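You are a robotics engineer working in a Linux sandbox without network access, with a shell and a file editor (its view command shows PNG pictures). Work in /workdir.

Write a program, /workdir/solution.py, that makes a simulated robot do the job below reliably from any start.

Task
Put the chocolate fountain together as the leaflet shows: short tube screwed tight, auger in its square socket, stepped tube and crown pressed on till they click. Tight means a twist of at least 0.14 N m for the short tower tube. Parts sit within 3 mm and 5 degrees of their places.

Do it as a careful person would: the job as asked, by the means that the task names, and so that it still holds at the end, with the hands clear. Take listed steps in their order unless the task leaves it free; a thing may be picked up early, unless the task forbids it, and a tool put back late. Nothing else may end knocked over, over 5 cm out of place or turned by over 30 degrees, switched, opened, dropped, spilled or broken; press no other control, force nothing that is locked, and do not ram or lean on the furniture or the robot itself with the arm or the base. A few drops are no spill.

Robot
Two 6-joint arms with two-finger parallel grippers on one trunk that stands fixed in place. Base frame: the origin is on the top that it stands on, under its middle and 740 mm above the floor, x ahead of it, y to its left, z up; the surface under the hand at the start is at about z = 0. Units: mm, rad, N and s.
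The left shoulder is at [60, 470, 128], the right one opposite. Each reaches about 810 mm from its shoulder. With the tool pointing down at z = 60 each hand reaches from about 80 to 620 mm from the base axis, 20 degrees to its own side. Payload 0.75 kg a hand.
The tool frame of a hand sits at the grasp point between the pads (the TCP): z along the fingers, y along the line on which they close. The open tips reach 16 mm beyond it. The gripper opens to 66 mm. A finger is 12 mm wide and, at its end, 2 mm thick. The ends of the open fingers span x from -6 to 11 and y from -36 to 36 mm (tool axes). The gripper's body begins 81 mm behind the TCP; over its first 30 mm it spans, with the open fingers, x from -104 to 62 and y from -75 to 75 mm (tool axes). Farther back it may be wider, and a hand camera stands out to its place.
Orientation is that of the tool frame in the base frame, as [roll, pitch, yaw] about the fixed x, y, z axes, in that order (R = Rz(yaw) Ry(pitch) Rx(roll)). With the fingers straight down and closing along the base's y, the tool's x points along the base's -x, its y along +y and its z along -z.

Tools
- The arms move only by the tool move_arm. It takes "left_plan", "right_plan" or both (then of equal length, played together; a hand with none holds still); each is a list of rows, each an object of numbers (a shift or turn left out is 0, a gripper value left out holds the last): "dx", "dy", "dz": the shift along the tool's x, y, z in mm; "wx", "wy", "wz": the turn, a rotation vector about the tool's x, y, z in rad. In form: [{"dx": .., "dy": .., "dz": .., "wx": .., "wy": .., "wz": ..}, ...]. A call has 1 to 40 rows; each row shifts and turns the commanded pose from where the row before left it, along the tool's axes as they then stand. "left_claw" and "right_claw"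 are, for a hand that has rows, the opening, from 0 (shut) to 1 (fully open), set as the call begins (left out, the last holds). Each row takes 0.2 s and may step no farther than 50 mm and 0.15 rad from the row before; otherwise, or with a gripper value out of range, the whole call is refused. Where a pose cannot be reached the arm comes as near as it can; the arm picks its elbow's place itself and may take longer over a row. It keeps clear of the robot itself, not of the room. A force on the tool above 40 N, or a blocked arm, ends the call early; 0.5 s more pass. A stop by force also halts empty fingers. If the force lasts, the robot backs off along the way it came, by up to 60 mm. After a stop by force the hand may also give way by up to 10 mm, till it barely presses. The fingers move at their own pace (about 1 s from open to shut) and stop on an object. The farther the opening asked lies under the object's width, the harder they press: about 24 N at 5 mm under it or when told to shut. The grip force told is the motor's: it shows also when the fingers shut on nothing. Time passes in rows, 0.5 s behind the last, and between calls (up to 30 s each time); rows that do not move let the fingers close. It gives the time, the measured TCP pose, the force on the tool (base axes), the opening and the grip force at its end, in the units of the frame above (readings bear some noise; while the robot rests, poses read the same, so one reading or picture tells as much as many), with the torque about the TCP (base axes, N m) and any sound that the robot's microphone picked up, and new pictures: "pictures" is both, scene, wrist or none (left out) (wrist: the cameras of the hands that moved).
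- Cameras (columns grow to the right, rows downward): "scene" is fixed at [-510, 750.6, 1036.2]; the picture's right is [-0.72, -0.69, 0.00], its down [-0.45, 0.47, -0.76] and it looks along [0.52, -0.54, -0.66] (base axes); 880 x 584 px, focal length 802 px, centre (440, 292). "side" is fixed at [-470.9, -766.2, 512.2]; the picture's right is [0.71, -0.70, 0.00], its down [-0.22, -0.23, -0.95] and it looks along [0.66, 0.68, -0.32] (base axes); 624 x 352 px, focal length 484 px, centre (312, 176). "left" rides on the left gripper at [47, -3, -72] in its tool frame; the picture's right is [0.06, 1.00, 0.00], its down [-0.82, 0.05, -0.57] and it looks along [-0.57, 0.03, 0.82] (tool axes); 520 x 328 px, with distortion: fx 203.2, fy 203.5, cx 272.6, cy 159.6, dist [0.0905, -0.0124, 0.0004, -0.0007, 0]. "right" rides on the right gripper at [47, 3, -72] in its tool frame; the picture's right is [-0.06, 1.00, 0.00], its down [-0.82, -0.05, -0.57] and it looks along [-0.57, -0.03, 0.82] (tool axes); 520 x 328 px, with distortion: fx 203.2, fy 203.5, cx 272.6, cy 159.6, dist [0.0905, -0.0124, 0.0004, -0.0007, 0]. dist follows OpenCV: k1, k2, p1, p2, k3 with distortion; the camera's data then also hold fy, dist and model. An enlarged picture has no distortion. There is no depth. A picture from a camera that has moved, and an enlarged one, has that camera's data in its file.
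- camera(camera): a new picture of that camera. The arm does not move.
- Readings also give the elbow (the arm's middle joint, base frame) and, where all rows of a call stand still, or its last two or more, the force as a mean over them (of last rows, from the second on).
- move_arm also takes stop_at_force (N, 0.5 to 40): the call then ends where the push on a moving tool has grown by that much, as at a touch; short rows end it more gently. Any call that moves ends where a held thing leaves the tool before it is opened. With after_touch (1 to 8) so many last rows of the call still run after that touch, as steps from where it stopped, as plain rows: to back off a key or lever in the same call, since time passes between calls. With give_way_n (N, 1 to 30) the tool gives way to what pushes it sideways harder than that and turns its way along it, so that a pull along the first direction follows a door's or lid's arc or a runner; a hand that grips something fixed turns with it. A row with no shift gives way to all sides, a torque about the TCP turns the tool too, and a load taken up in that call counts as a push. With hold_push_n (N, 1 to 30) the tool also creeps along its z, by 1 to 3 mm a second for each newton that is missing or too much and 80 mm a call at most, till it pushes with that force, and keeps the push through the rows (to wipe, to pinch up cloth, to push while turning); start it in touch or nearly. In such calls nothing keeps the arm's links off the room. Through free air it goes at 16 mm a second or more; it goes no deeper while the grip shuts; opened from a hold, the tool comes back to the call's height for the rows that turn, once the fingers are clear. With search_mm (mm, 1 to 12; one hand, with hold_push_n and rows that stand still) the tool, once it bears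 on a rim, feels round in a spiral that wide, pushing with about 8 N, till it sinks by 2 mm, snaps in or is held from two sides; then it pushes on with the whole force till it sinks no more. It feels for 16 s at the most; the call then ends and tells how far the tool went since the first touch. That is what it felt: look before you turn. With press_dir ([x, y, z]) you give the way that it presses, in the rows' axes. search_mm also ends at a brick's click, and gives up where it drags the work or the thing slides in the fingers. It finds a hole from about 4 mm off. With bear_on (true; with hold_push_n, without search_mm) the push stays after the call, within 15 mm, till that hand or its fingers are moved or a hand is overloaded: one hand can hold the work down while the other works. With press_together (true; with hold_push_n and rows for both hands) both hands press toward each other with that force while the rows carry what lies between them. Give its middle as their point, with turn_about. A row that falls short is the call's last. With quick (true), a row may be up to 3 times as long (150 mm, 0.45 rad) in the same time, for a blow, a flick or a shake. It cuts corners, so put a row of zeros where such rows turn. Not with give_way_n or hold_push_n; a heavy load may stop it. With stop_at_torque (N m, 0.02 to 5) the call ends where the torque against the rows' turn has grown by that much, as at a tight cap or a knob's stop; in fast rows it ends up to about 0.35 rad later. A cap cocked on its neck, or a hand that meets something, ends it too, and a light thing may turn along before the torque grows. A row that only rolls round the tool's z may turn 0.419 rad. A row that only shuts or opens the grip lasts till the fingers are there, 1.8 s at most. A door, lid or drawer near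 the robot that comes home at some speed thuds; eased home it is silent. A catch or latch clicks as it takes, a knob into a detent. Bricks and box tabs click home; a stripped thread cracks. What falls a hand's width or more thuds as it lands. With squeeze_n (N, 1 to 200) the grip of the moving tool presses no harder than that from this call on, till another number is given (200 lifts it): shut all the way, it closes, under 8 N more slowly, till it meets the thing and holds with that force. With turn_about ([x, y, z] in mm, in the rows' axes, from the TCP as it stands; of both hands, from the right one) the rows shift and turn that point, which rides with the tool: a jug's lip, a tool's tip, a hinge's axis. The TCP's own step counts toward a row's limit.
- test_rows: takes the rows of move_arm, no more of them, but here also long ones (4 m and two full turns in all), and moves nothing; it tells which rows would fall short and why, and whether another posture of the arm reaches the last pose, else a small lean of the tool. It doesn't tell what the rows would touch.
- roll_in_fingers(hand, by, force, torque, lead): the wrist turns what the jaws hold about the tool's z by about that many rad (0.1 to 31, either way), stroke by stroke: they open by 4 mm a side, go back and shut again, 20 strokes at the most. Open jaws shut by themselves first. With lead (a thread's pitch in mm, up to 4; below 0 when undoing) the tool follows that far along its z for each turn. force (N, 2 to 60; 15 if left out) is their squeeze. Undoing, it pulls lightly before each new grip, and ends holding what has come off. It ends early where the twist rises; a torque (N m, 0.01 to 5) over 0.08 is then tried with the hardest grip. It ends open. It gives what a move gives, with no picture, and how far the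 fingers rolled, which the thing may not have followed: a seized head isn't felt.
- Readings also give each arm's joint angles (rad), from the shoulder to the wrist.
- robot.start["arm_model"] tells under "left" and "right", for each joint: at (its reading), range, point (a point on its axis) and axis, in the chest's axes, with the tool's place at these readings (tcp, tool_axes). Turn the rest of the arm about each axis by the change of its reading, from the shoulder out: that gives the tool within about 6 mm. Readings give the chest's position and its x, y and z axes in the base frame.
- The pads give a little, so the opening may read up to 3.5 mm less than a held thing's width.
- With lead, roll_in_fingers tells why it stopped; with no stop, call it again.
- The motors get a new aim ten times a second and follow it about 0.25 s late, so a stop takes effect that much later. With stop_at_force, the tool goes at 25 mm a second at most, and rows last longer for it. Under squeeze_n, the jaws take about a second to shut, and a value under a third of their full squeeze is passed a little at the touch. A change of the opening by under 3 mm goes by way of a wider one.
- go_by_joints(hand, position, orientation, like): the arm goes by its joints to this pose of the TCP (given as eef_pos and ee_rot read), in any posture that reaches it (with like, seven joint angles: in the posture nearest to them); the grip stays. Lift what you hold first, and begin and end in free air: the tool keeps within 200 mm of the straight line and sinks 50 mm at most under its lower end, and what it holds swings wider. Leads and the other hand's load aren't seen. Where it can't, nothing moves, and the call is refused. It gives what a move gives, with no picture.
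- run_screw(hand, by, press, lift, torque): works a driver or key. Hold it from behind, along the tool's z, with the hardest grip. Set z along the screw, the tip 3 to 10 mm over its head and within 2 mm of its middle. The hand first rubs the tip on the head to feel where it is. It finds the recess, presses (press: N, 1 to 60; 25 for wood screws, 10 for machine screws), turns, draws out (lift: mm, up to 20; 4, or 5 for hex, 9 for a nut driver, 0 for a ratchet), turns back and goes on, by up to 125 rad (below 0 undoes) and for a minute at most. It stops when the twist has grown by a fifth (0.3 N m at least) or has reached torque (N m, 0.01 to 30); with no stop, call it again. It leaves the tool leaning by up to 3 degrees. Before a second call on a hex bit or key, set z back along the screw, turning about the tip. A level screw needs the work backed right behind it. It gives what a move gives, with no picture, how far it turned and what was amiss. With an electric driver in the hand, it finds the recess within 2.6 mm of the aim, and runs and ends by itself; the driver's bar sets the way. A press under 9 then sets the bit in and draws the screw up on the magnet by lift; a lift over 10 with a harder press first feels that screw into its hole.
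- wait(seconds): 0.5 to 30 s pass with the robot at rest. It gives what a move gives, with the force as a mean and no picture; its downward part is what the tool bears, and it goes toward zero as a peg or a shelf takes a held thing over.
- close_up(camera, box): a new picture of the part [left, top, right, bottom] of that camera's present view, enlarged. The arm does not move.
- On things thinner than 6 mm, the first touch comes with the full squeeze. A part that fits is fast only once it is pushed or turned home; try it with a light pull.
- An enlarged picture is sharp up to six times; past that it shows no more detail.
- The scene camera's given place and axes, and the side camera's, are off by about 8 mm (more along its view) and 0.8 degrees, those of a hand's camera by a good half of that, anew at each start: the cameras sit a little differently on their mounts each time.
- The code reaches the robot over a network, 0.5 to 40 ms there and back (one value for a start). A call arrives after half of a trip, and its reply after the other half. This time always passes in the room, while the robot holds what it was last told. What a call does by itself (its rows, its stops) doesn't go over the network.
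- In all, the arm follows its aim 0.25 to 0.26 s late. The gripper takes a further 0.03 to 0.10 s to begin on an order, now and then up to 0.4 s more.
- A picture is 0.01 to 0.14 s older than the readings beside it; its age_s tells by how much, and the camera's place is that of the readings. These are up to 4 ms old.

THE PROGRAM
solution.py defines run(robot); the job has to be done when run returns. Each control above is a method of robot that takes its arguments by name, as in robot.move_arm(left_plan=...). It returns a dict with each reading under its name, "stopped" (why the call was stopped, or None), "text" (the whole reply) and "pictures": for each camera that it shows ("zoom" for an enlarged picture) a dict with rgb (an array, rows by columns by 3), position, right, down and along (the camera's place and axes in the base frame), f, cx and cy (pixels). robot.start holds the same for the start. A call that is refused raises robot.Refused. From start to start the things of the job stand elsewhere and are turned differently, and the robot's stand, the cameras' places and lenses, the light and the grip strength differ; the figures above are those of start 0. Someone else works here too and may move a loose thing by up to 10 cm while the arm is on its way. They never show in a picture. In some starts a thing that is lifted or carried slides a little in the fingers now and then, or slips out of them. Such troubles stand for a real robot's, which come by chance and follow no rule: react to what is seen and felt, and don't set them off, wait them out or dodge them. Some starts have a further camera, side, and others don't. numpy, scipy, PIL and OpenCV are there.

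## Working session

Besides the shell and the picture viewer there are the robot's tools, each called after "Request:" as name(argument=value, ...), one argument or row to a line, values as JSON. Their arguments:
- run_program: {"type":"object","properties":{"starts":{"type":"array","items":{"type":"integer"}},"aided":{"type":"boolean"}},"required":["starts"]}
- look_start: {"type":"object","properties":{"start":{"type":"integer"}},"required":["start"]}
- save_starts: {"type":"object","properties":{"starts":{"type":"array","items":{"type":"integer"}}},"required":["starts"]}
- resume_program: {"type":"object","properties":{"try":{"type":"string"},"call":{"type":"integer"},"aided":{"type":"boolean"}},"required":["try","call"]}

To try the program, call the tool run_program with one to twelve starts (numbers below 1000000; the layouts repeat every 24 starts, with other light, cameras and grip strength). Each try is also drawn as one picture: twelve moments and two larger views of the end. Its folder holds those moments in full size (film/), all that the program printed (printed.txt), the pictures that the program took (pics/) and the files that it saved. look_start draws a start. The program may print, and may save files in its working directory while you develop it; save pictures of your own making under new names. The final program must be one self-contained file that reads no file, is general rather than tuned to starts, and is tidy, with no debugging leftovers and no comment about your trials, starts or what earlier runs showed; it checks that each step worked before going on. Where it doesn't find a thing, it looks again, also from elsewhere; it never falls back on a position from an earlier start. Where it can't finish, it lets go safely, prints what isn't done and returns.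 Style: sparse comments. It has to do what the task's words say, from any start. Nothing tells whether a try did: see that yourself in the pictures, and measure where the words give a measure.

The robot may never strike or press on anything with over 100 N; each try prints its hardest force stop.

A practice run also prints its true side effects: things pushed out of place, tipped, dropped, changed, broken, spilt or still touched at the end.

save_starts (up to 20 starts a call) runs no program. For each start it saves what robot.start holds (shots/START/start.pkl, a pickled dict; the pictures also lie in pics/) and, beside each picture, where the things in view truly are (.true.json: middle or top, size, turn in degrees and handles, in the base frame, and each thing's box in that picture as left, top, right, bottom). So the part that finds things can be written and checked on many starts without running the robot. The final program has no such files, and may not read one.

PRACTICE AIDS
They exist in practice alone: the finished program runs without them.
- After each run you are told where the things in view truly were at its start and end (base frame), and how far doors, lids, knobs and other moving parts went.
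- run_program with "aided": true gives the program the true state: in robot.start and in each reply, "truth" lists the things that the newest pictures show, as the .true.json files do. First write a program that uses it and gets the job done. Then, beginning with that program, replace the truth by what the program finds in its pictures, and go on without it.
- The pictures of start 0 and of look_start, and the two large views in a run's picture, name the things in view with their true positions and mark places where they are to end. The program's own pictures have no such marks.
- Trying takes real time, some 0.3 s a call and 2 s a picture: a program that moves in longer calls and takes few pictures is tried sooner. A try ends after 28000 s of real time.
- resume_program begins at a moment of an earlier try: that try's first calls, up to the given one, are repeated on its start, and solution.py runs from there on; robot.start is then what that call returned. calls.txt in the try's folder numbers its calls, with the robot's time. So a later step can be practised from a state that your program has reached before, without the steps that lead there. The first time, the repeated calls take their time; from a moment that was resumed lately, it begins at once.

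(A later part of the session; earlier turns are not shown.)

```bash
cd /workdir; sed -n 1010,1500p solution.py
```

```text
    def clear(self):
        for arm in sorted(self.arms.values(), key=lambda arm: -arm.pose()[0][2]):
            self.park(arm)


# ---------------------------------------------------------------- searching the table

STEP = 2.5
TABLE = np.stack(np.meshgrid(np.arange(-100, 740, STEP), np.arange(-720, 720, STEP), 0.), -1)[:, :, 0]
# The rings (radius, height) by which each part shows from above.
MARKS = {
    'base': [(104, 104), (97.9, 104)],
    'large tier': [(72, 0), (26, 42), (23, 42)],
    'middle tier': [(58, 0), (23.5, 38), (20.5, 38)],
    'small tier': [(45, 0), (21, 33), (18, 33)],
    'crown': [(27, 33), (25, 33), (14.4, 15)],
    'short tube': [(22, 75), (19, 75), (25, 55), (25, 0)],
    'stepped tube': [(17, 112), (15, 112), (22.5, 38), (20, 75)],
}


class View:
    """A wide picture, and how well it shows each part of the table."""

    def __init__(self, cell, camera, screens=('base',)):
        self.camera, self.body, self.stops = camera, cell.model.cameras[camera], cell.stops()
        self.pic = Picture(cell.call('camera', camera=camera)['pictures'][camera])
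        c, grid = cell.frame(self.body), TABLE[4::8, 4::8]
        P = (grid + 40 * UP - c.p).reshape(-1, 3) @ c.R
        seen = self.pic.shows(self.pic.pixel(P)) & (P[:, 2] > 50)
        for shape, t, R in cell.screens(camera, *(b for name, b in cell.parts.items() if name not in screens)):
            seen[seen] = ~shape.hides((P[seen] - t) @ R, -R.T @ t)
        grain = norm(P) ** 2 / max(c.p[2] - 40, 1) / self.pic.f[0]
        worth = np.float32(seen * np.clip(1.6 - grain / 3.5, 0, 1)).reshape(grid.shape[:2])
        self.worth = cv2.resize(cv2.erode(worth, np.ones((3, 3))), TABLE.shape[1::-1])

    def edges(self, c, z):
        """The picture's edges, as the camera at c lays them onto the level z."""
        uv = self.pic.pixel((TABLE[::4, ::4] + [1.5 * STEP, 1.5 * STEP, z] - c.p) @ c.R)
        uv = cv2.resize(np.float32(uv), TABLE.shape[1::-1])
        level = cv2.remap(self.pic.smooth, uv, None, cv2.INTER_LINEAR, borderMode=cv2.BORDER_REPLICATE)
        return np.array(edge_field(level, 0.7))


class Shot:
    """A hand camera's close-up of a place, in which a shape is searched at any turn."""

    def __init__(self, cell, arm, target, radius):
        arm.fix()
        self.camera, self.stops, self.screens = arm.hand, cell.stops(), cell.screens(arm.hand)
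        self.at, self.target, lens = cell.frame(cell.model.cameras[arm.hand]), target, cell.lenses[arm.hand]
        self.ray = (target - self.at.p) @ self.at.R
        self.pic = cell.zoom(arm.hand, lens.pixel(self.ray), lens.f * radius / self.ray[2])
        self.known = KDTree(np.vstack([trace(self.pic, *screen, self.screens, 3)[0] for screen in self.screens]))

    def merit(self, fit):
        """How much of the picture the fit explains that known things do not."""
        if fit is None or fit.quality < 0.3:
            return 0
        return (fit.support - 0.2) @ (self.known.query(fit.uv)[0] > 3 * self.pic.f[0] / self.ray[2])

    def search(self, shape, rise, reach, solids):
        """The best fits of the shape at rest, with its middle within that rise and reach of the target."""
        spare = rise / (self.at.p - self.target)[2]
        depths = norm(self.ray) * np.geomspace(1 - spare, 1 + spare, int(spare / 0.035) + 2)
        poses, best = rough_poses(self.pic, shape, self.ray, depths, reach), []
        fits = [refit(self.pic, shape, t, R, self.screens, 2, 12) for t, R in poses]
        for fit in sorted(fits, key=self.merit, reverse=True):
            if self.merit(fit) > 20 and all(norm(fit.t - other.t) > 5 for other in best):
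                best += [fit] * rests(shape, *self.pose(fit), solids)
        return best[:5]

    def pose(self, fit):
        return self.at.p + self.at.R @ fit.t, self.at.R @ fit.R

    def check(self, shape, p, R):
        return refit(self.pic, shape, (p - self.at.p) @ self.at.R, self.at.R.T @ R, self.screens, 4, 4)

    def ends(self, p, R):
        """How well the auger's ends match the picture at this pose in camera axes."""
        uv, n, _ = trace(self.pic, AUGER_ENDS, p, R, self.screens, 1)
        if not len(uv):
            return 0
        off, w = self.pic.crossings(uv, n, 3, 2)
        return ((w * np.exp(-0.5 * (off / 0.8) ** 2)).max(1) - 0.2).sum()


def rests(shape, p, R, solids):
    """Whether the shape at this pose lies on the table or on one of the solids, and cuts into none."""
    gaps = [(p + shape.skin @ R.T)[:, 2].min()] + [gap_between([(shape, p, R)], [solid]) for solid in solids]
    return bool(abs(min(gaps)) < 10)


def recognise(shots, shape, rise, reach, solids):
    """The shots and their fits, best first, of the pose on which two or more agree best; none if there is none."""
    options = [[]]
    for shot in shots:
        for fit in shot.search(shape, rise, reach, solids):
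            fits = [(other, fit if other is shot else other.check(shape, *shot.pose(fit))) for other in shots]
            fits = sorted((pair for pair in fits if Shot.merit(*pair) > 15), key=lambda pair: -Shot.merit(*pair))
            if len(fits) > 1:
                options.append(fits)
    best = max(options, key=lambda fits: sum(Shot.merit(*pair) for pair in fits))
    if sum(Shot.merit(*pair) for pair in best) < 48:
        return []
    if not shape.round:
        angle = max(np.arange(-180, 181) * 4 * DEG,
                    key=lambda a: sum(shot.ends(*screwed(fit.t, fit.R, a)) for shot, fit in best))
        for _, fit in best:
            fit.t, fit.R = screwed(fit.t, fit.R, angle)
    return best


class Survey:
    """Wide pictures laid onto level planes, where the outlines of the parts are searched."""

    def __init__(self, model, views):
        self.views = [(view, model.frame(view.body, view.stops)) for view in views]
        self.worth, self.fields = sum(view.worth for view in views) + 0.5, {}

    def field(self, z):
        if z not in self.fields:
            self.fields[z] = sum(view.edges(c, z) * view.worth for view, c in self.views) / self.worth
        return self.fields[z]

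    def response(self, P, T):
        half, total = int(abs(P[:, :2]).max() / STEP) + 2, 0
        at = np.round(P[:, :2] / STEP).astype(int) + half
        for field, value in zip(self.field(P[0, 2]), (T[:, 1] ** 2 - T[:, 0] ** 2, -2 * T[:, 0] * T[:, 1])):
            stencil = np.zeros((2 * half + 1,) * 2, np.float32)
            np.add.at(stencil, (at[:, 1], at[:, 0]), value / len(P))
            total = total + cv2.filter2D(field, -1, stencil)
        return np.maximum(total, 0.01)

    def candidates(self, name, taken):
        """The likeliest places and turns of the part, away from the circles (middle, radius) that are taken."""
        if name == 'stand':
            yaws, maps = np.arange(12) * 7.5 * DEG, []
            for yaw in yaws:
                c = box((-40, 40), (-40, 40), (21,))[[0, 1, 3, 2, 0]] @ turn(UP * yaw).T
                maps.append(np.min([self.response(*line(a, b, 1)) for a, b in zip(c, c[1:])], 0))
            score, yaw = np.max(maps, 0), yaws[np.argmax(maps, 0)]
        else:
            score = np.exp(np.mean([np.log(self.response(*ring(r, z, 1))) for r, z in MARKS[name]], 0))
            yaw = 0 * score
        for middle, radius in taken:
            score[norm((TABLE - middle)[..., :2]) < radius] = 0
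        i, j = np.nonzero((score == maximum_filter(score, 15)) & (score > 0.08))
        return [(TABLE[i[k], j[k]], turn(UP * yaw[i[k], j[k]])) for k in np.argsort(-score[i, j])]

    def strays(self, solids, near):
        """Places where the table shows edges that run several ways and belong to nothing known, likeliest first."""
        def blur(a, cells=7):
            return cv2.GaussianBlur(a, (0, 0), cells)

        total, weight, grid = 0, 0.3, TABLE[2::4, 2::4] + 10 * UP
        for view, c in self.views:
            hidden = np.any([shape.hides((grid.reshape(-1, 3) - p) @ R, (c.p - p) @ R) for shape, p, R in solids], 0)
            free = cv2.erode(np.float32(~hidden).reshape(grid.shape[:2]), np.ones((3, 3)))
            worth, field = view.worth * cv2.resize(free, TABLE.shape[1::-1]), view.edges(c, 10)
            field *= (np.hypot(*field) > 0.3) * worth
            total, weight = total + blur(np.hypot(*field)) - np.hypot(*map(blur, field)), weight + blur(worth)
        heat = blur(total / weight, 10) / (1 + (norm((TABLE - near)[..., :2]) / 300) ** 2)
        i, j = np.nonzero(heat == maximum_filter(heat, 41))
        return TABLE[i, j][np.argsort(-heat[i, j])]

    def points(self):
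        """Places of the details that show in two pictures."""
        sift, found, points = cv2.SIFT_create(600), [], [np.zeros((0, 3))]
        for view, c in self.views:
            keys, looks = sift.detectAndCompute(cv2.cvtColor(view.pic.rgb, cv2.COLOR_RGB2GRAY), None)
            if len(keys) > 1:
                found.append((c.p, view.pic.rays(np.array([k.pt for k in keys])) @ c.R.T, unit(looks)))
        for (p, A, a), (q, B, b) in combinations(found, 2):
            like = a @ b.T
            match = like.argmax(1)
            mutual = (like.argmax(0)[match] == np.arange(len(a))) & (like.max(1) > 0.88)
            A, B = A[mutual], B[match[mutual]]
            N = np.cross(A, B)
            square = (N * N).sum(1) + 1e-9
            u, v = ((np.cross(q - p, D) * N).sum(1) / square for D in (B, A))
            good = (u > 150) & (v > 150) & ((N @ (q - p)) ** 2 < 6 * square) & (square > 0.02)
            points.append((p + u[:, None] * A)[good])
        return np.vstack(points)

    def leaflet(self):
        """The leaflet's bulk, from the leaning plane on which its print lies; None if there is none."""
        P = self.points()
        P = P[(P[:, 2] > 15) & (P[:, 2] < 270) & (P[:, 0] > 0) & (norm(P) < 1000)]
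        if len(P) < 40:
            return None
        a, b, c = P[RNG.integers(len(P), size=(3, 500))]
        N = unit(np.cross(b - a, c - a))
        on = (abs(N @ P.T - (N * a).sum(1)[:, None]) < 8) & (abs(abs(N[:, 2:]) - 0.45) < 0.15)
        P = P[on[on.sum(1).argmax()]]
        group = connected_components(norm(P[:, None] - P) < 60)[1]
        P = P[group == np.bincount(group, minlength=1).argmax()]
        if len(P) < 30:
            return None
        n = np.linalg.svd(P - P.mean(0), full_matrices=False)[2][2]
        back = unit(-np.sign(n[2]) * n * [1, 1, 0])
        R = np.stack([back, np.cross(UP, back), UP], 1)
        x, y, z = (P @ R).T
        slope, foot = np.polyfit(z, x, 1)
        more = np.clip(440 - np.ptp(y), 20, 80)
        ends = (y.min() - more, y.max() + more)
        return (Block(np.r_[box((foot - 12, foot + 190), ends, (0,)),
                            box((foot + 270 * slope - 5, foot + 200), ends, (270,))]), np.zeros(3), R)


class Scout:
    """Calibrates the arms on the fountain's base, and finds the parts."""
    # The camera's place for each calibrating look: back from the base, aside, height; and the hand's spin.
    STANCES = [(230, 0, 420, 0), (60, 90, 380, -1.3), (220, 120, 400, -2.6), (300, -40, 350, -0.3),
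               (90, -100, 400, 1.4), (200, -130, 390, 2.6), (130, 0, 350, 0)]
    LOOSE = ['large tier', 'middle tier', 'small tier', 'stand', 'crown', 'short tube', 'stepped tube']

    def __init__(self, cell):
        self.cell, self.model, self.parts = cell, cell.model, cell.parts

    def start(self):
        cell = self.cell
        for arm in sorted(cell.arms.values(), key=lambda arm: -arm.pose()[0][2]):
            cell.follow(arm, arm.sweep(arm.q, arm.q + [0, -0.25, 0, 0, 0, 0]))
            cell.park(arm)
        self.find_base()
        views = [View(cell, camera) for camera in cell.fixed]
        for arm in cell.arms.values():
            views += self.calibrate(arm) + self.sweep(arm)
        survey = Survey(self.model, views)
        cell.fixtures += filter(None, [survey.leaflet()])
        for name in self.LOOSE:
            for p, R in survey.candidates(name, self.taken(name))[:1]:
                self.suppose(name, p, R)
        for name in self.LOOSE:
            if not (name in self.parts and self.confirm(name) or self.find(name, survey)):
                raise Trouble(f'the {name} is not to be found')

    def suppose(self, name, p, R, mm=5.):
        self.cell.place(name, p, R, [mm, mm, .2, .002, .002, .2 if name == 'base' else .1])
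        if name == 'stand':
            self.cell.place('auger', p + 5 * UP, R, [mm, mm, 1, .02, .02, .1])

    def taken(self, name):
        bodies = [b for other, b in self.parts.items() if other not in (name, 'auger') and not b.hand and not b.parent]
        return [(self.cell.frame(b).p, b.shape.radius + 10) for b in bodies]

    def find_base(self):
        def hand_views():
            for arm in self.cell.arms.values():
                for x, y in ((300, 0), (350, 250), (150, 150)):
                    if self.cell.vantage(arm, np.array([x, y * np.sign(arm.chain.shoulder[1]), 100]), [(230, 320)]):
                        yield View(self.cell, arm.hand, ())
                self.cell.park(arm)

        for view in chain((View(self.cell, camera, ()) for camera in self.cell.fixed), hand_views()):
            for p, R in Survey(self.model, [view]).candidates('base', [])[:3]:
                self.suppose('base', p, self.cell.frame(self.parts['base']).R if 'base' in self.parts else R, 25)
                if self.cell.look(view.camera, self.parts['base']):
                    return self.cell.clear()
        raise Trouble('the base is not to be seen')

    def calibrate(self, arm):
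        cell, base, views, seen = self.cell, self.parts['base'], [], 0
        for back, side, z, spin in self.STANCES:
            foot = cell.frame(base).p
            az = arm.chain.bearing(foot)
            eye = foot - back * heading(az) + side * heading(az + np.pi / 2) + z * UP
            q = cell.aim(arm, eye, foot + 100 * UP, spin)
            path = q is not None and cell.route(arm, q)
            if path:
                cell.follow(arm, path)
                seen += cell.look(arm.hand, base)
                views.append(View(cell, arm.hand))
        if seen < 4:
            raise Trouble(f'the {arm.hand} camera does not make out the base')
        cell.look(arm.hand, base, SOCKET, np.arange(4) * np.pi / 8)
        return views

    def sweep(self, arm):
        """Wide pictures of the arm's side of the table."""
        views, side = [], np.sign(arm.chain.shoulder[1])
        for x, y in ((70, 60), (480, 130), (470, 400), (260, 330), (170, 560)):
            if self.cell.vantage(arm, np.array([x, side * y, 0]), [(150, 400), (90, 400)]):
                views.append(View(self.cell, arm.hand))
        self.cell.park(arm)
        return views

    def watchers(self, target, stances, without=()):
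        """Takes one hand after the other to look at the target, and yields it there."""
        for arm in sorted(self.cell.arms.values(), key=lambda arm: norm(target - arm.chain.shoulder)):
            self.cell.park(self.cell.other(arm))
            for sides in (0, .4, -.4, .8, -.8), (1.3, -1.3, 1.8, -1.8, 2.4, -2.4):
                if self.cell.vantage(arm, target, stances, sides, without=without):
                    yield arm

    def confirm(self, name):
        """Looks closely whether the part is where it is thought to be."""
        body = self.parts[name]
        bodies = [body] + [self.parts['auger']] * (name == 'stand')
        target = self.cell.frame(body).at(max(b.shape.height for b in bodies) / 2)
        for arm in islice(self.watchers(target, [(170, 330 - target[2]), (110, 340 - target[2])], bodies), 2):
            if self.cell.look(arm.hand, body):
                if name != 'stand':
                    return True
                f = self.cell.frame(body)
                auger = self.cell.place('auger', f.at(5), f.R, [1.5, 1.5, 1, .04, .04, .02])
                if self.cell.look(arm.hand, auger, yaws=np.arange(4) * np.pi / 2):
                    return True
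        return False

    def overview(self):
        views = [View(self.cell, camera) for camera in self.cell.fixed]
        for arm in self.cell.arms.values():
            self.cell.park(self.cell.other(arm))
            views += self.sweep(arm)
        return Survey(self.model, views)

    def find(self, name, survey=None):
        """Searches a standing part: round where it was last, then all over the table."""
        def surveys():
            if survey:
                yield survey
            elif old:
                views = [View(self.cell, camera) for camera in self.cell.fixed]
                near = self.watchers(self.cell.frame(old).p * [1, 1, 0], [(150, 360), (90, 380)], [old])
                yield Survey(self.model, views + [View(self.cell, arm.hand) for arm in islice(near, 2)])
            yield self.overview()

        old = self.parts.get(name)
        for found in surveys():
            for p, R in found.candidates(name, self.taken(name))[:3]:
                self.suppose(name, p, R)
                if self.confirm(name):
                    return True
        self.parts.pop(name, None)
        return False

    def inspect(self, name, target, rise, reach):
        """Looks from several sides for the part, however it lies, with its middle round the target."""
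        cell, shape = self.cell, TUMBLED[name]
        self.parts.pop(name, None)
        radius = reach + norm(shape.skin - UP * shape.height / 2).max()
        stances = [(170, 330), (120, 330), (80, 300)] if reach > 50 else [(170, 280), (120, 300), (80, 300)]
        around = [body for body in self.parts.values() if target[2] > 80]
        shots = [Shot(cell, arm, target, radius) for arm in islice(self.watchers(target, stances, around), 3)]
        fits = recognise(shots, shape, rise, reach, cell.solids()[len(cell.fixtures):])
        if fits:
            p, R = Shot.pose(*fits[0])
            body = cell.place(name, p, R, [8, 8, 8, .1, .1, .1], shape=shape if R[2, 2] < 0.8 else None)
            for shot, fit in fits:
                self.model.add(shot.camera, body, shot.stops, fit, shape.round)
        return bool(fits)

    def seek(self, name, near):
        """Searches a part that has fallen: in the basin, and wherever the table shows something unknown."""
        def places():
            if norm((near - basin)[:2]) < 180:
                yield basin, 55
            for p in *self.overview().strays(self.cell.solids(), near)[:7], near * [1, 1, 0]:
                yield p + 35 * UP, 22
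            yield basin, 55

        self.parts.pop(name, None)
        basin = self.cell.frame(self.parts['base']).at(145)
        for target, rise in places():
            if self.inspect(name, target, rise, 65):
                if self.inspect(name, self.cell.frame(self.parts[name]).at(SHAPES[name].height / 2), 5, 24):
                    return True
        return False


# ---------------------------------------------------------------- the steps, and ways to hold their parts

# At a gate, the height low on the held part passes the height high on the named part.
Gate = namedtuple('Gate', 'part high low tight')
# A part goes to its seat held at a height and width with one of the pitches; it may be picked up by the spare bands.
Step = namedtuple('Step', 'name height width pitches seat gates spare')
# A grip is the tool's pose in the part's frame; put is the tool's axes at the tower, if the grip serves there.
Grip = namedtuple('Grip', 'p R height width opening')
Plan = namedtuple('Plan', 'arm grip put')

STEPS = [
    Step('short tube', 43, 50, (0, 25, 40), 78, [Gate('base', 94, 0, True)], [(12, 50), (66, 45)]),
    Step('auger', 180, 11.5, (25, 35, 45, 60), 78, [Gate('short tube', 75, 0, False), Gate('base', 94, 0, True)],
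         [(90, 26)]),
    Step('large tier', 36, 52, (58,), 107, [Gate('auger', 191, 26.8, False), Gate('short tube', 75, 26.8, True)], []),
    Step('stepped tube', 55, 40, (35, 45), 141,
         [Gate('auger', 191, 0, False), Gate('auger', 163, 0, False), Gate('short tube', 75, 0, True)],
         [(23, 45), (98, 35)]),
    Step('middle tier', 32, 47, (40, 30, 50), 155.2,
         [Gate('auger', 191, 22.8, False), Gate('stepped tube', 112, 22.8, False),
          Gate('stepped tube', 74, 22.8, True)], []),
    Step('small tier', 28, 42, (25, 35, 45), 197.2,
         [Gate('auger', 191, 18.8, False), Gate('stepped tube', 112, 18.8, True)], []),
    Step('crown', 26, 54, (25, 35, 45), 241, [Gate('auger', 191, 0, False), Gate('stepped tube', 112, 0, True)],
         [(7, 42)]),
]
JOINTS = {'stepped tube': 1, 'small tier': 1, 'crown': 2}  # how many joints have clicked by the end of these steps
LEAD = 3.2
PAD = np.array([2.7, 0, 9])
ROUND = np.arange(-12, 12) * 15 * DEG


def cheapest(option):
    return option[0]


def clasp(height, width, az, pitch, roll=0.):
    """A grip across a part's axis."""
    R = attitude(az, pitch * DEG, roll)
    return Grip(height * UP - R @ (PAD if pitch else PAD * UP), R, height, width, min(width + 30, 66))


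def pinch(shape, az, lean, roll):
    """A grip on the wall at a tier's rim."""
    rim, inner = np.insert(shape.section[:2], 1, 0, 1)
    inward = unit(inner - rim)
    R = np.stack([EYE[1], np.cross(inward, EYE[1]), inward], 1) @ turn([0, lean * DEG, 0]) @ turn(UP * roll)
    return Grip(turn(UP * az) @ (rim + 8 * inward - R @ PAD), turn(UP * az) @ R, 0, 0, 28)


def spare_grips(step):
    shape, bands = SHAPES[step.name], [(step.height, step.width), *step.spare]
    grips = [clasp(*band, 0, pitch, roll) for band, pitch, roll in product(bands, range(15, 170, 15), (0, np.pi))]
    if 'tier' in step.name:
        grips += [pinch(shape, 0, lean, roll) for lean, roll in product((0, -30, 30), (0, np.pi))]
    grips = [grip for grip in grips
             if gap_between(hand_solids(grip.p, grip.R, grip.opening), [(shape, np.zeros(3), EYE)]) > 4]
    return [grip._replace(p=turn(UP * az) @ grip.p, R=turn(UP * az) @ grip.R) for grip in grips for az in ROUND]


def hands_gap(a, b):
    """The least gap between two hands on one part, while either of them comes or goes."""
    def hand(grip, back):
        return hand_solids(grip.p - back * grip.R[:, 2], grip.R, grip.opening if back else grip.width)

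    return min(gap_between(hand(a, u), hand(b, v)) for u, v in ((0, 0), (1, 0), (0, 1), (25, 0), (0, 25), (55, 0), (0, 55)))


class Tracker:
    """Keeps track of the tower and of the part in hand."""

    def __init__(self, robot):
        self.cell = Cell(robot)
        self.scout, self.model, self.parts = Scout(self.cell), self.cell.model, self.cell.parts
        self.plan = None

    def frame(self, name):
        return self.cell.frame(self.parts[name])

    def tower(self):
        return [body for name, body in self.parts.items() if name == 'base' or body.parent]

    def top(self):
        return max(self.cell.frame(body).p[2] + body.shape.height for body in self.tower())

    def seat(self, step):
        return self.frame('base').at(step.seat)

    def radius(self, p):
        """How far the points are from the tower's axis."""
        return norm((p - self.frame('base').p)[..., :2])

    def skin(self, name):
        f = self.frame(name)
        return f.p + SHAPES[name].skin @ f.R.T

    def threaded(self, step):
        return self.radius(self.frame(step.name).at(step.height)) < 20

    def spot(self, arm, name):
        """Whether the hand's camera shows the part where it was, or close by."""
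        cell, f, middle = self.cell, self.frame(name), SHAPES[name].height / 2
        if f.R[2, 2] > 0.99 and f.p[2] < 8 and name == 'auger':
            return cell.look(arm.hand, self.parts[name])
        if f.R[2, 2] > 0.998 and f.p[2] < 8:
            return (cell.look(arm.hand, self.parts[name])
                    or cell.look(arm.hand, cell.renew(name, [8, 8, .5, .01, .01, .1])))
        return any(cell.look(arm.hand, cell.renew(name, [k] * 3 + [k / 100] * 3, middle)) for k in (3, 8))

    def track(self, step):
        """Checks that the hand still holds the part, and measures how."""
        arm, grip, _ = self.plan
        if arm.width < grip.width - 9:
            raise Lost(f'the {step.name} is not in the hand')
        sigma = np.array([2, .7, 2, .015, .06, .015] if grip.width else [3, 3, 3, .05, .06, .05])
        for camera, k in (arm.hand, 1), (arm.hand, 4), (self.cell.other(arm).hand, 3):
            if self.cell.look(camera, self.cell.renew(step.name, k * sigma, grip.height)):
                return
```

```bash
cd /workdir; sed -n 1500,1800p solution.py
```

```text
                return
        raise Hidden(f'the {step.name} does not show in the hand')

    def resight(self, *cameras):
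        """Measures the base anew, as it may have been shifted."""
        cameras = [camera for camera in cameras if len(self.cell.sees(camera, self.parts['base'])[0]) > 80]
        if cameras:
            base = self.cell.renew('base', [10, 10, .2, .002, .002, .05])
            if not sum(self.cell.look(camera, base) for camera in cameras):
                raise Moved('base')

    def read_socket(self, arm):
        """Looks down the short tube at how the square socket is turned."""
        self.cell.park(self.cell.other(arm))
        for sides in (1.8, -1.8, 2.3, -2.3), (-2.3, 2.3, -1.8, 1.8), (2.7, -2.7, 1.5, -1.5):
            for _ in range(2):
                mouth = self.frame('base').at(94)
                if self.cell.vantage(arm, mouth, [(5, 200), (15, 200), (25, 220)], sides, without=self.tower()):
                    self.resight(arm.hand)
                if norm(self.frame('base').at(94) - mouth) < 8:
                    break
            base = self.cell.renew('base', [.5, .5, .2, .002, .002, .2])
            if self.cell.look(arm.hand, base, SOCKET, np.arange(4) * np.pi / 8):
                return self.cell.look(arm.hand, base)
        raise Trouble('the socket does not show')

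    def station(self, arm, step, avoid=()):
        """Takes the hand's camera to where it has the tower from the side."""
        target = self.frame('base').at((self.top() + step.seat) / 2)
        self.cell.vantage(arm, target, [(220, 90), (260, 120), (300, 160), (200, 200)], (0, .4, -.4, .8, -.8),
                          avoid, self.tower())

    def sits(self, step, beside=2.5, above=2.2):
        """Whether the part shows on the tower, upright and that near its seat."""
        for k in 1, 3:
            body = self.cell.renew(step.name, k * np.array([1.5, 1.5, 3, .02, .02, .05]), step.height)
            if sum(self.cell.look(hand, body) for hand in HANDS):
                f = self.cell.frame(body)
                off = f.at(20 if step.name == 'auger' else body.shape.height / 2)
                off = np.r_[(off - self.seat(step))[:2], f.p[2] - self.seat(step)[2]]
                return norm(off[:2]) < beside and -2.5 < off[2] < above and f.R[2, 2] > np.cos(1.6 * beside * DEG)
        return False


# ---------------------------------------------------------------- picking up, handing over and setting down

class Handler(Tracker):
    def shaft(self, arm, p, R, away, solids, opening=66):
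        """The cost and the first posture of a straight way in to the pose; None if it is blocked or out of reach."""
        path = []
        for share in 1, 0.5, 0:
            path.append(arm.posture(p + share * away, R, path[-1] if path else None))
            if path[-1] is None or arm.chain.room(path[-1]) < 0.1:
                return None
        gap = min(self.cell.clearance(arm, q, solids, opening) for q in path)
        if gap < 2.5 or abs(path[-1] - path[0]).max() > 1.2:
            return None
        room = min(arm.chain.room(q) for q in path)
        return 30 / min(gap, 25) + 0.2 / room + norm(path[-1] - path[0]), path[0]

    def serving(self, arm, step):
        """The plans whose grips let the arm take the part down the tower, with their costs and postures there."""
        seat, yaw = self.seat(step), rotvec(self.frame('base').R)[2]
        solids, bearing = self.cell.solids([self.parts[step.name], *self.tower()]), arm.chain.bearing(seat)
        for k, pitch in enumerate(step.pitches):
            puts = [clasp(step.height, step.width, bearing + az, pitch) for az in ROUND[9:16]]
            ways = [self.shaft(arm, seat + put.p, put.R, (self.top() + 15 - seat[2]) * UP, solids) for put in puts]
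            extra = 0.3 * k + 2 * (k > 2 or pitch > step.pitches[0] == 0)
            for i, az in enumerate(ROUND):
                grip = clasp(step.height, step.width, bearing - yaw + az, pitch)
                options = [(way[0] + 0.2 * abs(way[1][5]) + extra, Plan(arm, grip, put.R), way[1])
                           for j, put, way in zip(range(9, 16), puts, ways)
                           if way and (SHAPES[step.name].round or (i - j) % 6 == 0)]
                if options:
                    yield options

    def lift(self, step, grip):
        """How far the part is lifted to come free."""
        z = self.skin(step.name)[:, 2]
        if self.threaded(step):
            return self.top() + 15 - z.min()
        return max(z.max() - self.frame(step.name).at(grip.height)[2] + 35, 135 - z.min() if z.min() > 60 else 40)

    def approach(self, step, grip):
        """The shift from the grip to where the hand comes in."""
        R = self.frame(step.name).R @ grip.R
        return self.lift(step, grip) * UP if abs(R[2, 1]) < 0.15 else -55 * R[:, 2]

    def choose(self, step):
        """The best plan for picking the part up: one that takes it to the tower, or else to the other hand."""
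        at, part = self.frame(step.name), self.parts[step.name]
        solids = self.cell.solids([part] + [body for body in self.tower() if body.parent and self.threaded(step)])

        def pick(arm, grip):
            p, R = at.carry(grip.p, grip.R)
            if R[2, 2] < -0.35 and p[2] + (GRIPPER.skin @ R[2]).min() > 5:
                return self.shaft(arm, p, R, self.approach(step, grip), solids, grip.opening)
            return None

        arms, options = [arm for arm in self.cell.arms.values() if norm(at.p - arm.chain.shoulder) < 780], []
        for plans in chain(*(self.serving(arm, step) for arm in arms)):
            way = pick(*plans[0][1][:2])
            options += [(cost + way[0] + 0.3 * norm(q - way[1]), plan) for cost, plan, q in plans if way]
        if options:
            return min(options, key=cheapest)[1]
        for arm, grip in product(arms, spare_grips(step)):
            way = pick(arm, grip)
            if way:
                options.append((way[0] + 2 * (at.R @ grip.R)[2, 2], Plan(arm, grip, None)))
        takers = {arm: self.takers(self.cell.other(arm), step) for arm in arms}
        options = ((cost + meeting[0], plan) for cost, plan in sorted(options, key=cheapest)[:60]
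                   if (meeting := self.meeting(step, plan, takers[plan.arm])))
        options = list(islice(options, 6))
        if not options:
            raise Trouble(f'no grip takes the {step.name} to the tower')
        return min(options, key=cheapest)[1]

    def takers(self, arm, step):
        """The plans by which the arm may take the part over from the other hand."""
        plans = [min(options, key=cheapest)[1] for options in self.serving(arm, step)]
        return plans + [Plan(arm, clasp(*band, az, pitch), None) for band in step.spare if step.name == 'auger'
                        for az, pitch in product(ROUND[::2], (70, 110))]

    def meeting(self, step, giving, takers):
        """The best handover: its cost, the taker's plan and the giver's posture; None if the hands cannot meet."""
        cell, (giver, grip, _), taker = self.cell, giving, self.cell.other(giving.arm)
        solids, load = cell.solids([self.parts[step.name]]), (SHAPES[step.name], -grip.p @ grip.R, grip.R.T)
        takers = [(plan, gap) for plan in takers if (gap := hands_gap(grip, plan.grip)) > 7]
        options = []
        for R, (plan, gap) in zip(Rotation.from_quat(RNG.normal(size=(8000, 4))).as_matrix(), cycle(takers)):
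            down = (R @ grip.R)[2, 2], (R @ plan.grip.R)[2, 2]
            if max(down) > 0 or len(options) > 15:
                continue
            part = Frame(RNG.uniform([180, -250, 150], [420, 250, 380]), R)
            q = giver.posture(*part.carry(grip.p, grip.R))
            if q is None or giver.chain.room(q) < 0.2 or cell.clearance(giver, q, solids, load=load) < 35:
                continue
            p, axes = part.carry(plan.grip.p, plan.grip.R)
            way = self.shaft(taker, p, axes, -55 * axes[:, 2], solids + giver.solids(q)[3:])
            if way and cell.clearance(giver, q, taker.solids(way[1])[3:]) > 30:
                cost = way[0] + 40 / min(gap, 25) + 0.2 / giver.chain.room(q) + part.p[2] / 200 + sum(down)
                options.append((cost + 0.3 * (abs(q[3]) + abs(way[1][3])) + 5 * (plan.put is None), plan, q))
        return min(options, key=cheapest, default=None)

    def grasp(self, step, plan, away):
        """Brings the hand in to the plan's grip and shuts it."""
        cell, (arm, grip, _) = self.cell, plan

        def aim(back):
            p, R = self.frame(step.name).carry(grip.p, grip.R)
            return p + back * unit(away), R

        cell.travel(arm, arm.posture(*aim(norm(away))), claw=grip.opening)
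        if not self.spot(arm, step.name):
            raise Moved(step.name)
        arm.settle(*aim(norm(away) - 12), 2.5, 2)
        arm.slide(*aim(6), touch=True)
        arm.settle(*aim(0), 1.2, 3)
        seen = self.spot(arm, step.name)
        if seen:
            arm.settle(*aim(0), 2, 2)
            arm.jaws(0)
        if not seen or abs(arm.width - grip.width) > 9:
            arm.jaws(grip.opening)
            arm.shift(away, touch=True)
            raise Moved(step.name)
        f, self.plan = self.frame(step.name), plan
        cell.place(step.name, f.p, f.R, [1, 1, 1, .02, .02, .02], arm.hand,
                   shape=TUMBLED[step.name] if plan.put is None else None)

    def take(self, step):
        plan, base = self.choose(step), self.frame('base')
        arm, skin = plan.arm, self.skin(step.name)
        self.cell.park(self.cell.other(arm))
        self.grasp(step, plan, self.approach(step, plan.grip))
        lift, at = self.lift(step, plan.grip), self.frame(step.name).at(step.height)
        if self.threaded(step) and plan.put is not None:
            arm.slide(*self.upright(base.at(at[2] + 6), step.height, arm.pose()[1]), 5, touch=True)
        elif skin[:, 2].min() < 60 and self.radius(skin).min() < 108:
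            arm.shift(6 * UP + unit((at - base.p) * [1, 1, 0]) * (112 - self.radius(skin).min()), touch=True)
        arm.shift(lift * UP)
        self.track(step)

    def hand_over(self, step):
        cell, (giver, grip, _) = self.cell, self.plan
        taker, (p, R) = cell.other(giver), self.model.local(giver.held)
        cell.park(taker)
        meeting = self.meeting(step, Plan(giver, grip._replace(p=-p @ R, R=R.T), None), self.takers(taker, step))
        if not meeting:
            raise Hidden(f'the {step.name} cannot be handed over')
        _, plan, q = meeting
        cell.travel(giver, q)
        self.track(step)
        self.grasp(step, plan, -55 * (self.frame(step.name).R @ plan.grip.R)[:, 2])
        giver.jaws(grip.opening)
        giver.shift(-60 * giver.pose()[1][:, 2], touch=True)
        self.track(step)
        cell.park(giver)

    def upright(self, point, low, nominal):
        """The tool's pose near nominal that holds the part upright, with its height low at the point."""
        body = self.plan.arm.held
        p, R = self.model.local(body)
        axes = turn(swing(nominal @ R[:, 2], UP)) @ nominal
        if not body.shape.round:
            axes = turn(UP * wrap(rotvec(self.frame('base').R @ (axes @ R).T)[2], np.pi / 2)) @ axes
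        return point - axes @ (p + low * R[:, 2]), axes

    def withdraw(self, arm):
        """Draws an open hand that is at the tower back from it, in the plane between its fingers."""
        p, R, _ = arm.pose()
        if self.radius(p) < 40 and p[2] < self.top() + 25:
            arm.shift(15 * UP + 70 * unit(np.cross(UP, R[:, 1])) - 20 * R[:, 2], touch=True)

    def unthread(self, step):
        """Lifts the held part off the tower, if it is on it."""
        foot = self.frame(step.name).p
        if self.radius(foot) < 30:
            self.plan.arm.shift(UP * max(self.top() + 15 - foot[2], 1), touch=True)

    def set_down(self, step):
        """Lowers the held part onto the table, where it is or else on a free spot, and lets go of it."""
        def spots():
            p, R, _ = arm.pose()
            yield p * [1, 1, 0], R, 4
            cell.park(cell.other(arm))
            for x, y, az, pitch in product((300, 220, 380), (240, 320, 160, 400), (0, .7, -.7), (0, .5)):
                spot = np.array([x, y * np.sign(arm.chain.shoulder[1]), 0])
                R = attitude(arm.chain.bearing(spot) + az, pitch)
                if step.name != 'auger' and load[2][2, 2] < -0.4:
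                    R = turn(swing(R @ load[2][:, 2], UP)) @ R
                yield spot, R, 30

        cell, (arm, grip, _) = self.cell, self.plan
        load, solids = (SHAPES[step.name], *self.model.local(arm.held)), cell.solids([arm.held])
        skin = np.vstack([shape.skin @ R.T + p for shape, p, R in [load, *hand_solids(np.zeros(3), EYE, grip.opening)]])
        for k, (spot, R, margin) in enumerate(spots()):
            p = spot - (skin @ R.T)[:, 2].min() * UP
            q = arm.posture(p + 90 * UP, R) if k else arm.q
            down = q is not None and arm.straight(p - 5 * UP, R, 5, q)
            if down and all(cell.clearance(arm, q, solids, grip.opening, load, -99) > margin for q in down[::-2]):
                path = cell.route(arm, q)
                if path:
                    cell.follow(arm, path)
                    arm.drive(down[:2], touch=True)
                    arm.drive(down[1:], touch=True, stop_at_force=12)
                    del self.parts[step.name]
                    arm.jaws(grip.opening)
                    arm.shift(40 * UP - 50 * R[:, 2], touch=True)
                    return spot
        raise Trouble(f'there is no room to set the {step.name} down')


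# ---------------------------------------------------------------- the assembly

class Job(Handler):
    def __init__(self, robot):
        super().__init__(robot)
        self.done, self.last_seen = [], None

    def over(self, gate, above):
        return self.upright(self.frame(gate.part).at(gate.high) + above * UP, gate.low, self.plan.put)

    def offset(self, gate):
        return self.cell.frame(self.plan.arm.held).at(gate.low) - self.frame(gate.part).at(gate.high)

    def watch(self, step, gate):
        arm, watcher = self.plan.arm, self.cell.other(self.plan.arm)
        self.track(step)
        self.cell.look(watcher.hand, arm.held)
        if gate.part == 'auger':
            self.cell.renew('auger', [.2, .2, .2, .012, .012, .02])
        for camera in watcher.hand, arm.hand:
            self.cell.look(camera, self.parts[gate.part])

    def enter(self, step, gate):
        """Lines the held part up just above the gate and lowers it in; where it catches, it is lifted again."""
        arm = self.plan.arm
        for attempt in range(8):
            arm.slide(*self.over(gate, 10 if attempt == 0 else 6), touch=attempt > 0)
            if attempt > 1:
                self.resight(self.cell.other(arm).hand, arm.hand)
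            if attempt > 1 and step.name == 'auger' and gate.tight:
                f, angle = self.frame('auger'), 9 * DEG * (attempt - 1) * (-1) ** attempt
                self.cell.place('auger', *screwed(f.p, f.R, angle), [1, 1, 1, .01, .01, .01], arm.hand, pivot=step.height)
            if gate.tight or attempt or gate is step.gates[0]:
                self.watch(step, gate)
            arm.slide(*self.over(gate, 4))
            aside = RNG.normal(size=3) * [.5, .5, 0] * (attempt > 2)
            for _ in range(6):
                e = self.offset(gate) + aside
                if norm(e[:2]) < (0.6 if gate.tight else 1.5):
                    break
                arm.shift(-e * [1, 1, 0] - UP * (max(0.3, e[2] - 4) if e[2] > 1 else e[2] - 5))
            e = self.offset(gate) + aside
            arm.shift(-e * [.5, .5, 0] - UP * (e[2] + 8), 2.5, touch=True)
            if gate.tight or arm.width < step.width - 6:
                self.track(step)
            if self.offset(gate)[2] < -3.5:
                return
        raise Trouble(f'the {step.name} does not go onto the {gate.part}')
```

```bash
cd /workdir; sed -n 1800,2040p solution.py; cat /tmp/sub.py
```

```text
        raise Trouble(f'the {step.name} does not go onto the {gate.part}')

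    def lower(self, step):
        """Lowers the part to its seat, with a little more push each time."""
        arm, gate = self.plan.arm, step.gates[-1]
        for push in 2, 4, 7, 10:
            depth = self.seat(step)[2] + gate.low - self.frame(gate.part).at(gate.high)[2]
            arm.slide(*self.over(gate, depth - push), 4, touch=True)
            self.track(step)
            if self.offset(gate)[2] - depth < 2 and (self.cell.snaps or step.name != 'stepped tube'):
                break

    def insert(self, step):
        cell, arm, first = self.cell, self.plan.arm, step.gates[0]
        watcher = cell.other(arm)
        if step.name == 'auger':
            self.read_socket(watcher)
        hover = self.top() + 15 - self.frame(first.part).at(first.high)[2] + first.low
        way = [arm.posture(*self.over(gate, above)) for gate, above in ((first, hover), (step.gates[-1], -10))]
        if any(q is None for q in way):
            raise Awry(f'the {step.name} is held awry')
        self.station(watcher, step, [solid for q in way for solid in arm.solids(q)])
        self.resight(watcher.hand)
        cell.travel(arm, arm.posture(*self.over(first, hover)))
        self.track(step)
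        before = self.frame('base').p
        self.resight(watcher.hand)
        if norm(self.frame('base').p - before) > 10:
            raise Moved('base')
        for gate in step.gates:
            self.enter(step, gate)
        if step.name not in ('short tube', 'crown'):
            self.lower(step)
        f = self.frame(step.name)
        cell.place(step.name, f.p, f.R, [1, 1, 3, .02, .02, .05], parent=self.parts['base'])
        arm.jaws(66)

    def stroke(self, arm, angle, **options):
        """Turns the gripped short tube clockwise about its axis, following the thread."""
        (p, R, _), axis, path = arm.pose(), self.frame('short tube').at(50), [arm.q]
        for a in np.linspace(0, angle, int(angle / 0.14) + 2)[1:]:
            spin, sink = turn(-a * UP), a * LEAD / 2 / np.pi + min(a, 1)
            path.append(arm.posture(axis + spin @ (p - axis) - sink * UP, spin @ R, path[-1]))
            if path[-1] is None:
                raise Trouble('the wrist does not turn that far')
        arm.drive(path[1:], touch=True, **options)

    def centre(self, arm, step):
        """Rolls the open hand back round the short tube and centres it. Returns the twist read with nothing to turn."""
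        sense = np.sign(arm.chain.axes[5] @ arm.chain.R0[:, 2])
        arm.drive(arm.sweep(arm.q, np.r_[arm.q[:5], -2.85 * sense]))
        arm.drive([arm.q + [0, 0, 0, 0, 0, 0.1 * sense]])
        idle = arm.twist
        self.resight(arm.hand)
        if not self.sits(step, 4, 14):
            raise Askew('the short tube is not on the boss')
        R = arm.pose(np.r_[arm.q[:5], -2.7 * sense])[1]
        arm.settle(self.frame(step.name).at(48), turn(swing(R[:, 2], -UP)) @ R, 0.8, 4)
        return idle

    def screw(self, step):
        """Turns the short tube home stroke by stroke, and then tight."""
        cell, foot, peaks = self.cell, self.frame(step.name).p, []
        arm = min(cell.arms.values(), key=lambda arm: norm(foot - arm.chain.shoulder) + 0.1 * norm(foot - arm.pose()[0]))
        square = attitude(arm.chain.bearing(foot), 0)
        self.withdraw(cell.other(arm))
        cell.park(cell.other(arm))
        if arm.pose()[1][2, 2] > -0.98 or norm(arm.pose()[0] - foot) > 80:
            self.withdraw(arm)
            cell.travel(arm, arm.posture(foot + 65 * UP + 65 * square[:, 0], square), claw=66)
            self.resight(arm.hand)
            arm.slide(self.frame(step.name).at(55), square)
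        try:
            for _ in range(9):
                idle, left = self.centre(arm, step), (self.frame(step.name).p - self.seat(step))[2]
                arm.jaws(0)
                if left > 1:
                    self.stroke(arm, min((left - 0.6) * 2 * np.pi / LEAD, 5.2), stop_at_torque=0.15)
                for _ in range(30 if left <= 1 else 0):
                    self.stroke(arm, 0.04 if peaks else 0.08)
                    peaks += [arm.twist - idle] * (arm.twist - idle > 0.25)
                    if len(peaks) > 3 or arm.twist - idle > 0.4:
                        break
                arm.jaws(66)
                if peaks:
                    return
            raise Trouble('the short tube does not get tight')
        finally:
            arm.jaws(66)
            arm.drive(arm.sweep(arm.q, np.r_[arm.q[:5], 0]))

    def flats(self, arm, height, reach):
        """The pose that has the fingers' lower edges, that far behind their tips, at this height on the tower."""
        base = self.frame('base')
        R = attitude(arm.chain.bearing(base.p) + 0.5 * np.sign(arm.chain.shoulder[1]), 70 * DEG)
        return base.at(height) - R @ [8 + .319 * reach, 0, 16.3 - .948 * reach], R

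    def press(self, arm, height, opening, reach, aside, joints):
        """Presses on the tower with both fingers, till that many joints have clicked or one comes undone."""
        cell, (p, R) = self.cell, self.flats(arm, height + 10, reach)
        away = 70 * unit(np.cross(UP, R[:, 1])) + 10 * UP if aside else 30 * UP
        cell.travel(arm, arm.posture(p + away, R), claw=opening)
        self.resight(*HANDS)
        arm.settle(self.flats(arm, height + 10, reach)[0] + 0.7 * away * aside, R, 1, 4)
        if aside:
            arm.slide(*self.flats(arm, height + 10, reach))
        for above in range(2, -20, -3):
            reply = arm.slide(*self.flats(arm, height + above, reach), 3, touch=True)
            if cell.snaps >= joints or 'pop' in str(reply.get('heard')):
                break
        arm.slide(*self.flats(arm, height + 12, reach), touch=True)
        arm.shift(away, touch=True)

    def latch(self, step):
        """Presses till the part's joint and all below it have clicked. The small tier passes a push to the lower one."""
        arm, joints = self.plan.arm, JOINTS[step.name]
        tube, crown, tier = (253, 18, 8, False), (273, 42, 18, False), (215, 60, 10, True)
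        for place in ([crown, tier, tier] if step.name == 'crown' else [tube]) * 4:
            if self.cell.snaps < joints:
                self.press(arm, *place, joints)
        if self.cell.snaps < joints:
            raise Trouble(f'the {step.name} does not click')

    def finish(self, step):
        if step.name == 'short tube':
            self.screw(step)
        for arm in self.cell.arms.values():
            self.withdraw(arm)
        self.resight(*HANDS)
        if self.cell.snaps < JOINTS.get(step.name, -9):
            if not self.sits(step, 3.5, 9):
                raise Askew(f'the {step.name} is not on the tower')
            self.latch(step)
            self.resight(*HANDS)
        if not self.sits(step):
            raise Askew(f'the {step.name} does not sit right')

    def locate(self, step):
        """Looks for a part that has got away: on the tower, and then wherever it may have fallen."""
        name, cell = step.name, self.cell
        if self.radius(self.last_seen) < 50:
            self.parts.pop(name, None)
            cell.place(name, self.seat(step), self.frame('base').R, [2, 2, 5, .03, .03, .1], parent=self.parts['base'])
            for arm in cell.arms.values():
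                self.station(arm, step)
            self.resight(*HANDS)
            if self.sits(step, 3.5, 14 if name == 'short tube' else 4):
                return
        if name == 'auger' and self.radius(self.last_seen) > 50:
            f = self.frame('stand')
            self.scout.suppose('stand', f.p, f.R)
            if self.scout.confirm('stand'):
                return
        if not (self.scout.seek(name, self.last_seen) or name != 'auger' and self.scout.find(name)):
            raise Trouble(f'the {name} is not to be found')

    def recover(self, step, trouble):
        cell, name, body = self.cell, step.name, self.parts.get(step.name)
        if body:
            self.last_seen = self.frame(name).p
        if body and body.hand:
            (arm, grip, _), at_tower = self.plan, self.radius(self.last_seen) < 30
            arm.jaws(0)
            if isinstance(trouble, Lost) and (at_tower or arm.width < 2):
                del self.parts[name]
                arm.jaws(66)
                if not at_tower and arm.pose()[0][2] < 200:
                    arm.shift(70 * UP, touch=True)
            else:
                self.unthread(step)
            if arm.held and isinstance(trouble, (Lost, Hidden)):
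                self.last_seen = self.set_down(step)
            elif isinstance(trouble, Awry):
                self.plan = Plan(arm, grip, None)
        for arm in cell.arms.values():
            if not arm.held:
                self.withdraw(arm)
        if trouble.args == ('base',):
            cell.clear()
            self.scout.find_base()
        elif isinstance(trouble, Moved) and not body.hand:
            standing = self.frame(name).R[2, 2] > 0.99 and self.last_seen[2] < 10
            if not (standing and self.scout.find('stand' if name == 'auger' else name)):
                self.parts.pop(name, None)
        if name not in self.parts or isinstance(trouble, Askew):
            self.locate(step)

    def mount(self, step):
        troubles = []
        while len(troubles) < 12 and all(sum(str(a) == str(b) for b in troubles) < 3 for a in troubles):
            try:
                if troubles:
                    self.recover(step, troubles[-1])
                if not self.parts[step.name].parent:
                    if not self.parts[step.name].hand:
                        self.take(step)
                    for _ in range(2):
                        if self.plan.put is None:
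                            self.hand_over(step)
                    if self.plan.put is None:
                        raise Hidden(f'no hand gets a grip on the {step.name} that serves')
                    self.insert(step)
                return self.finish(step)
            except Trouble as error:
                troubles.append(error)
        raise troubles[-1]

    def run(self):
        self.scout.start()
        for step in STEPS:
            self.mount(step)
            self.done.append(step.name)
        self.cell.clear()

    def give_up(self):
        """Sets down what is in hand and takes the arms out of the way, as far as that can be done."""
        for step in STEPS:
            body = self.parts.get(step.name)
            if body and body.hand:
                with suppress(Trouble):
                    self.unthread(step)
                    self.set_down(step)
        for arm in self.cell.arms.values():
            with suppress(Trouble):
                if not arm.held:
                    arm.jaws(66)
                    if 'base' in self.parts:
                        self.withdraw(arm)
                    self.cell.park(arm)


def run(robot):
    job = Job(robot)
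    try:
        job.run()
    except Trouble as error:
        job.give_up()
        print(f'Stopped, as {error}. Not done:', ', '.join(step.name for step in STEPS if step.name not in job.done))
import os; os.chdir('/workdir/dev')
def sub(f, a, b, n=1):
    s = open(f).read(); assert s.count(a) >= 1, (f, a); open(f, 'w').write(s.replace(a, b) if n == 0 else s.replace(a, b, n))
```

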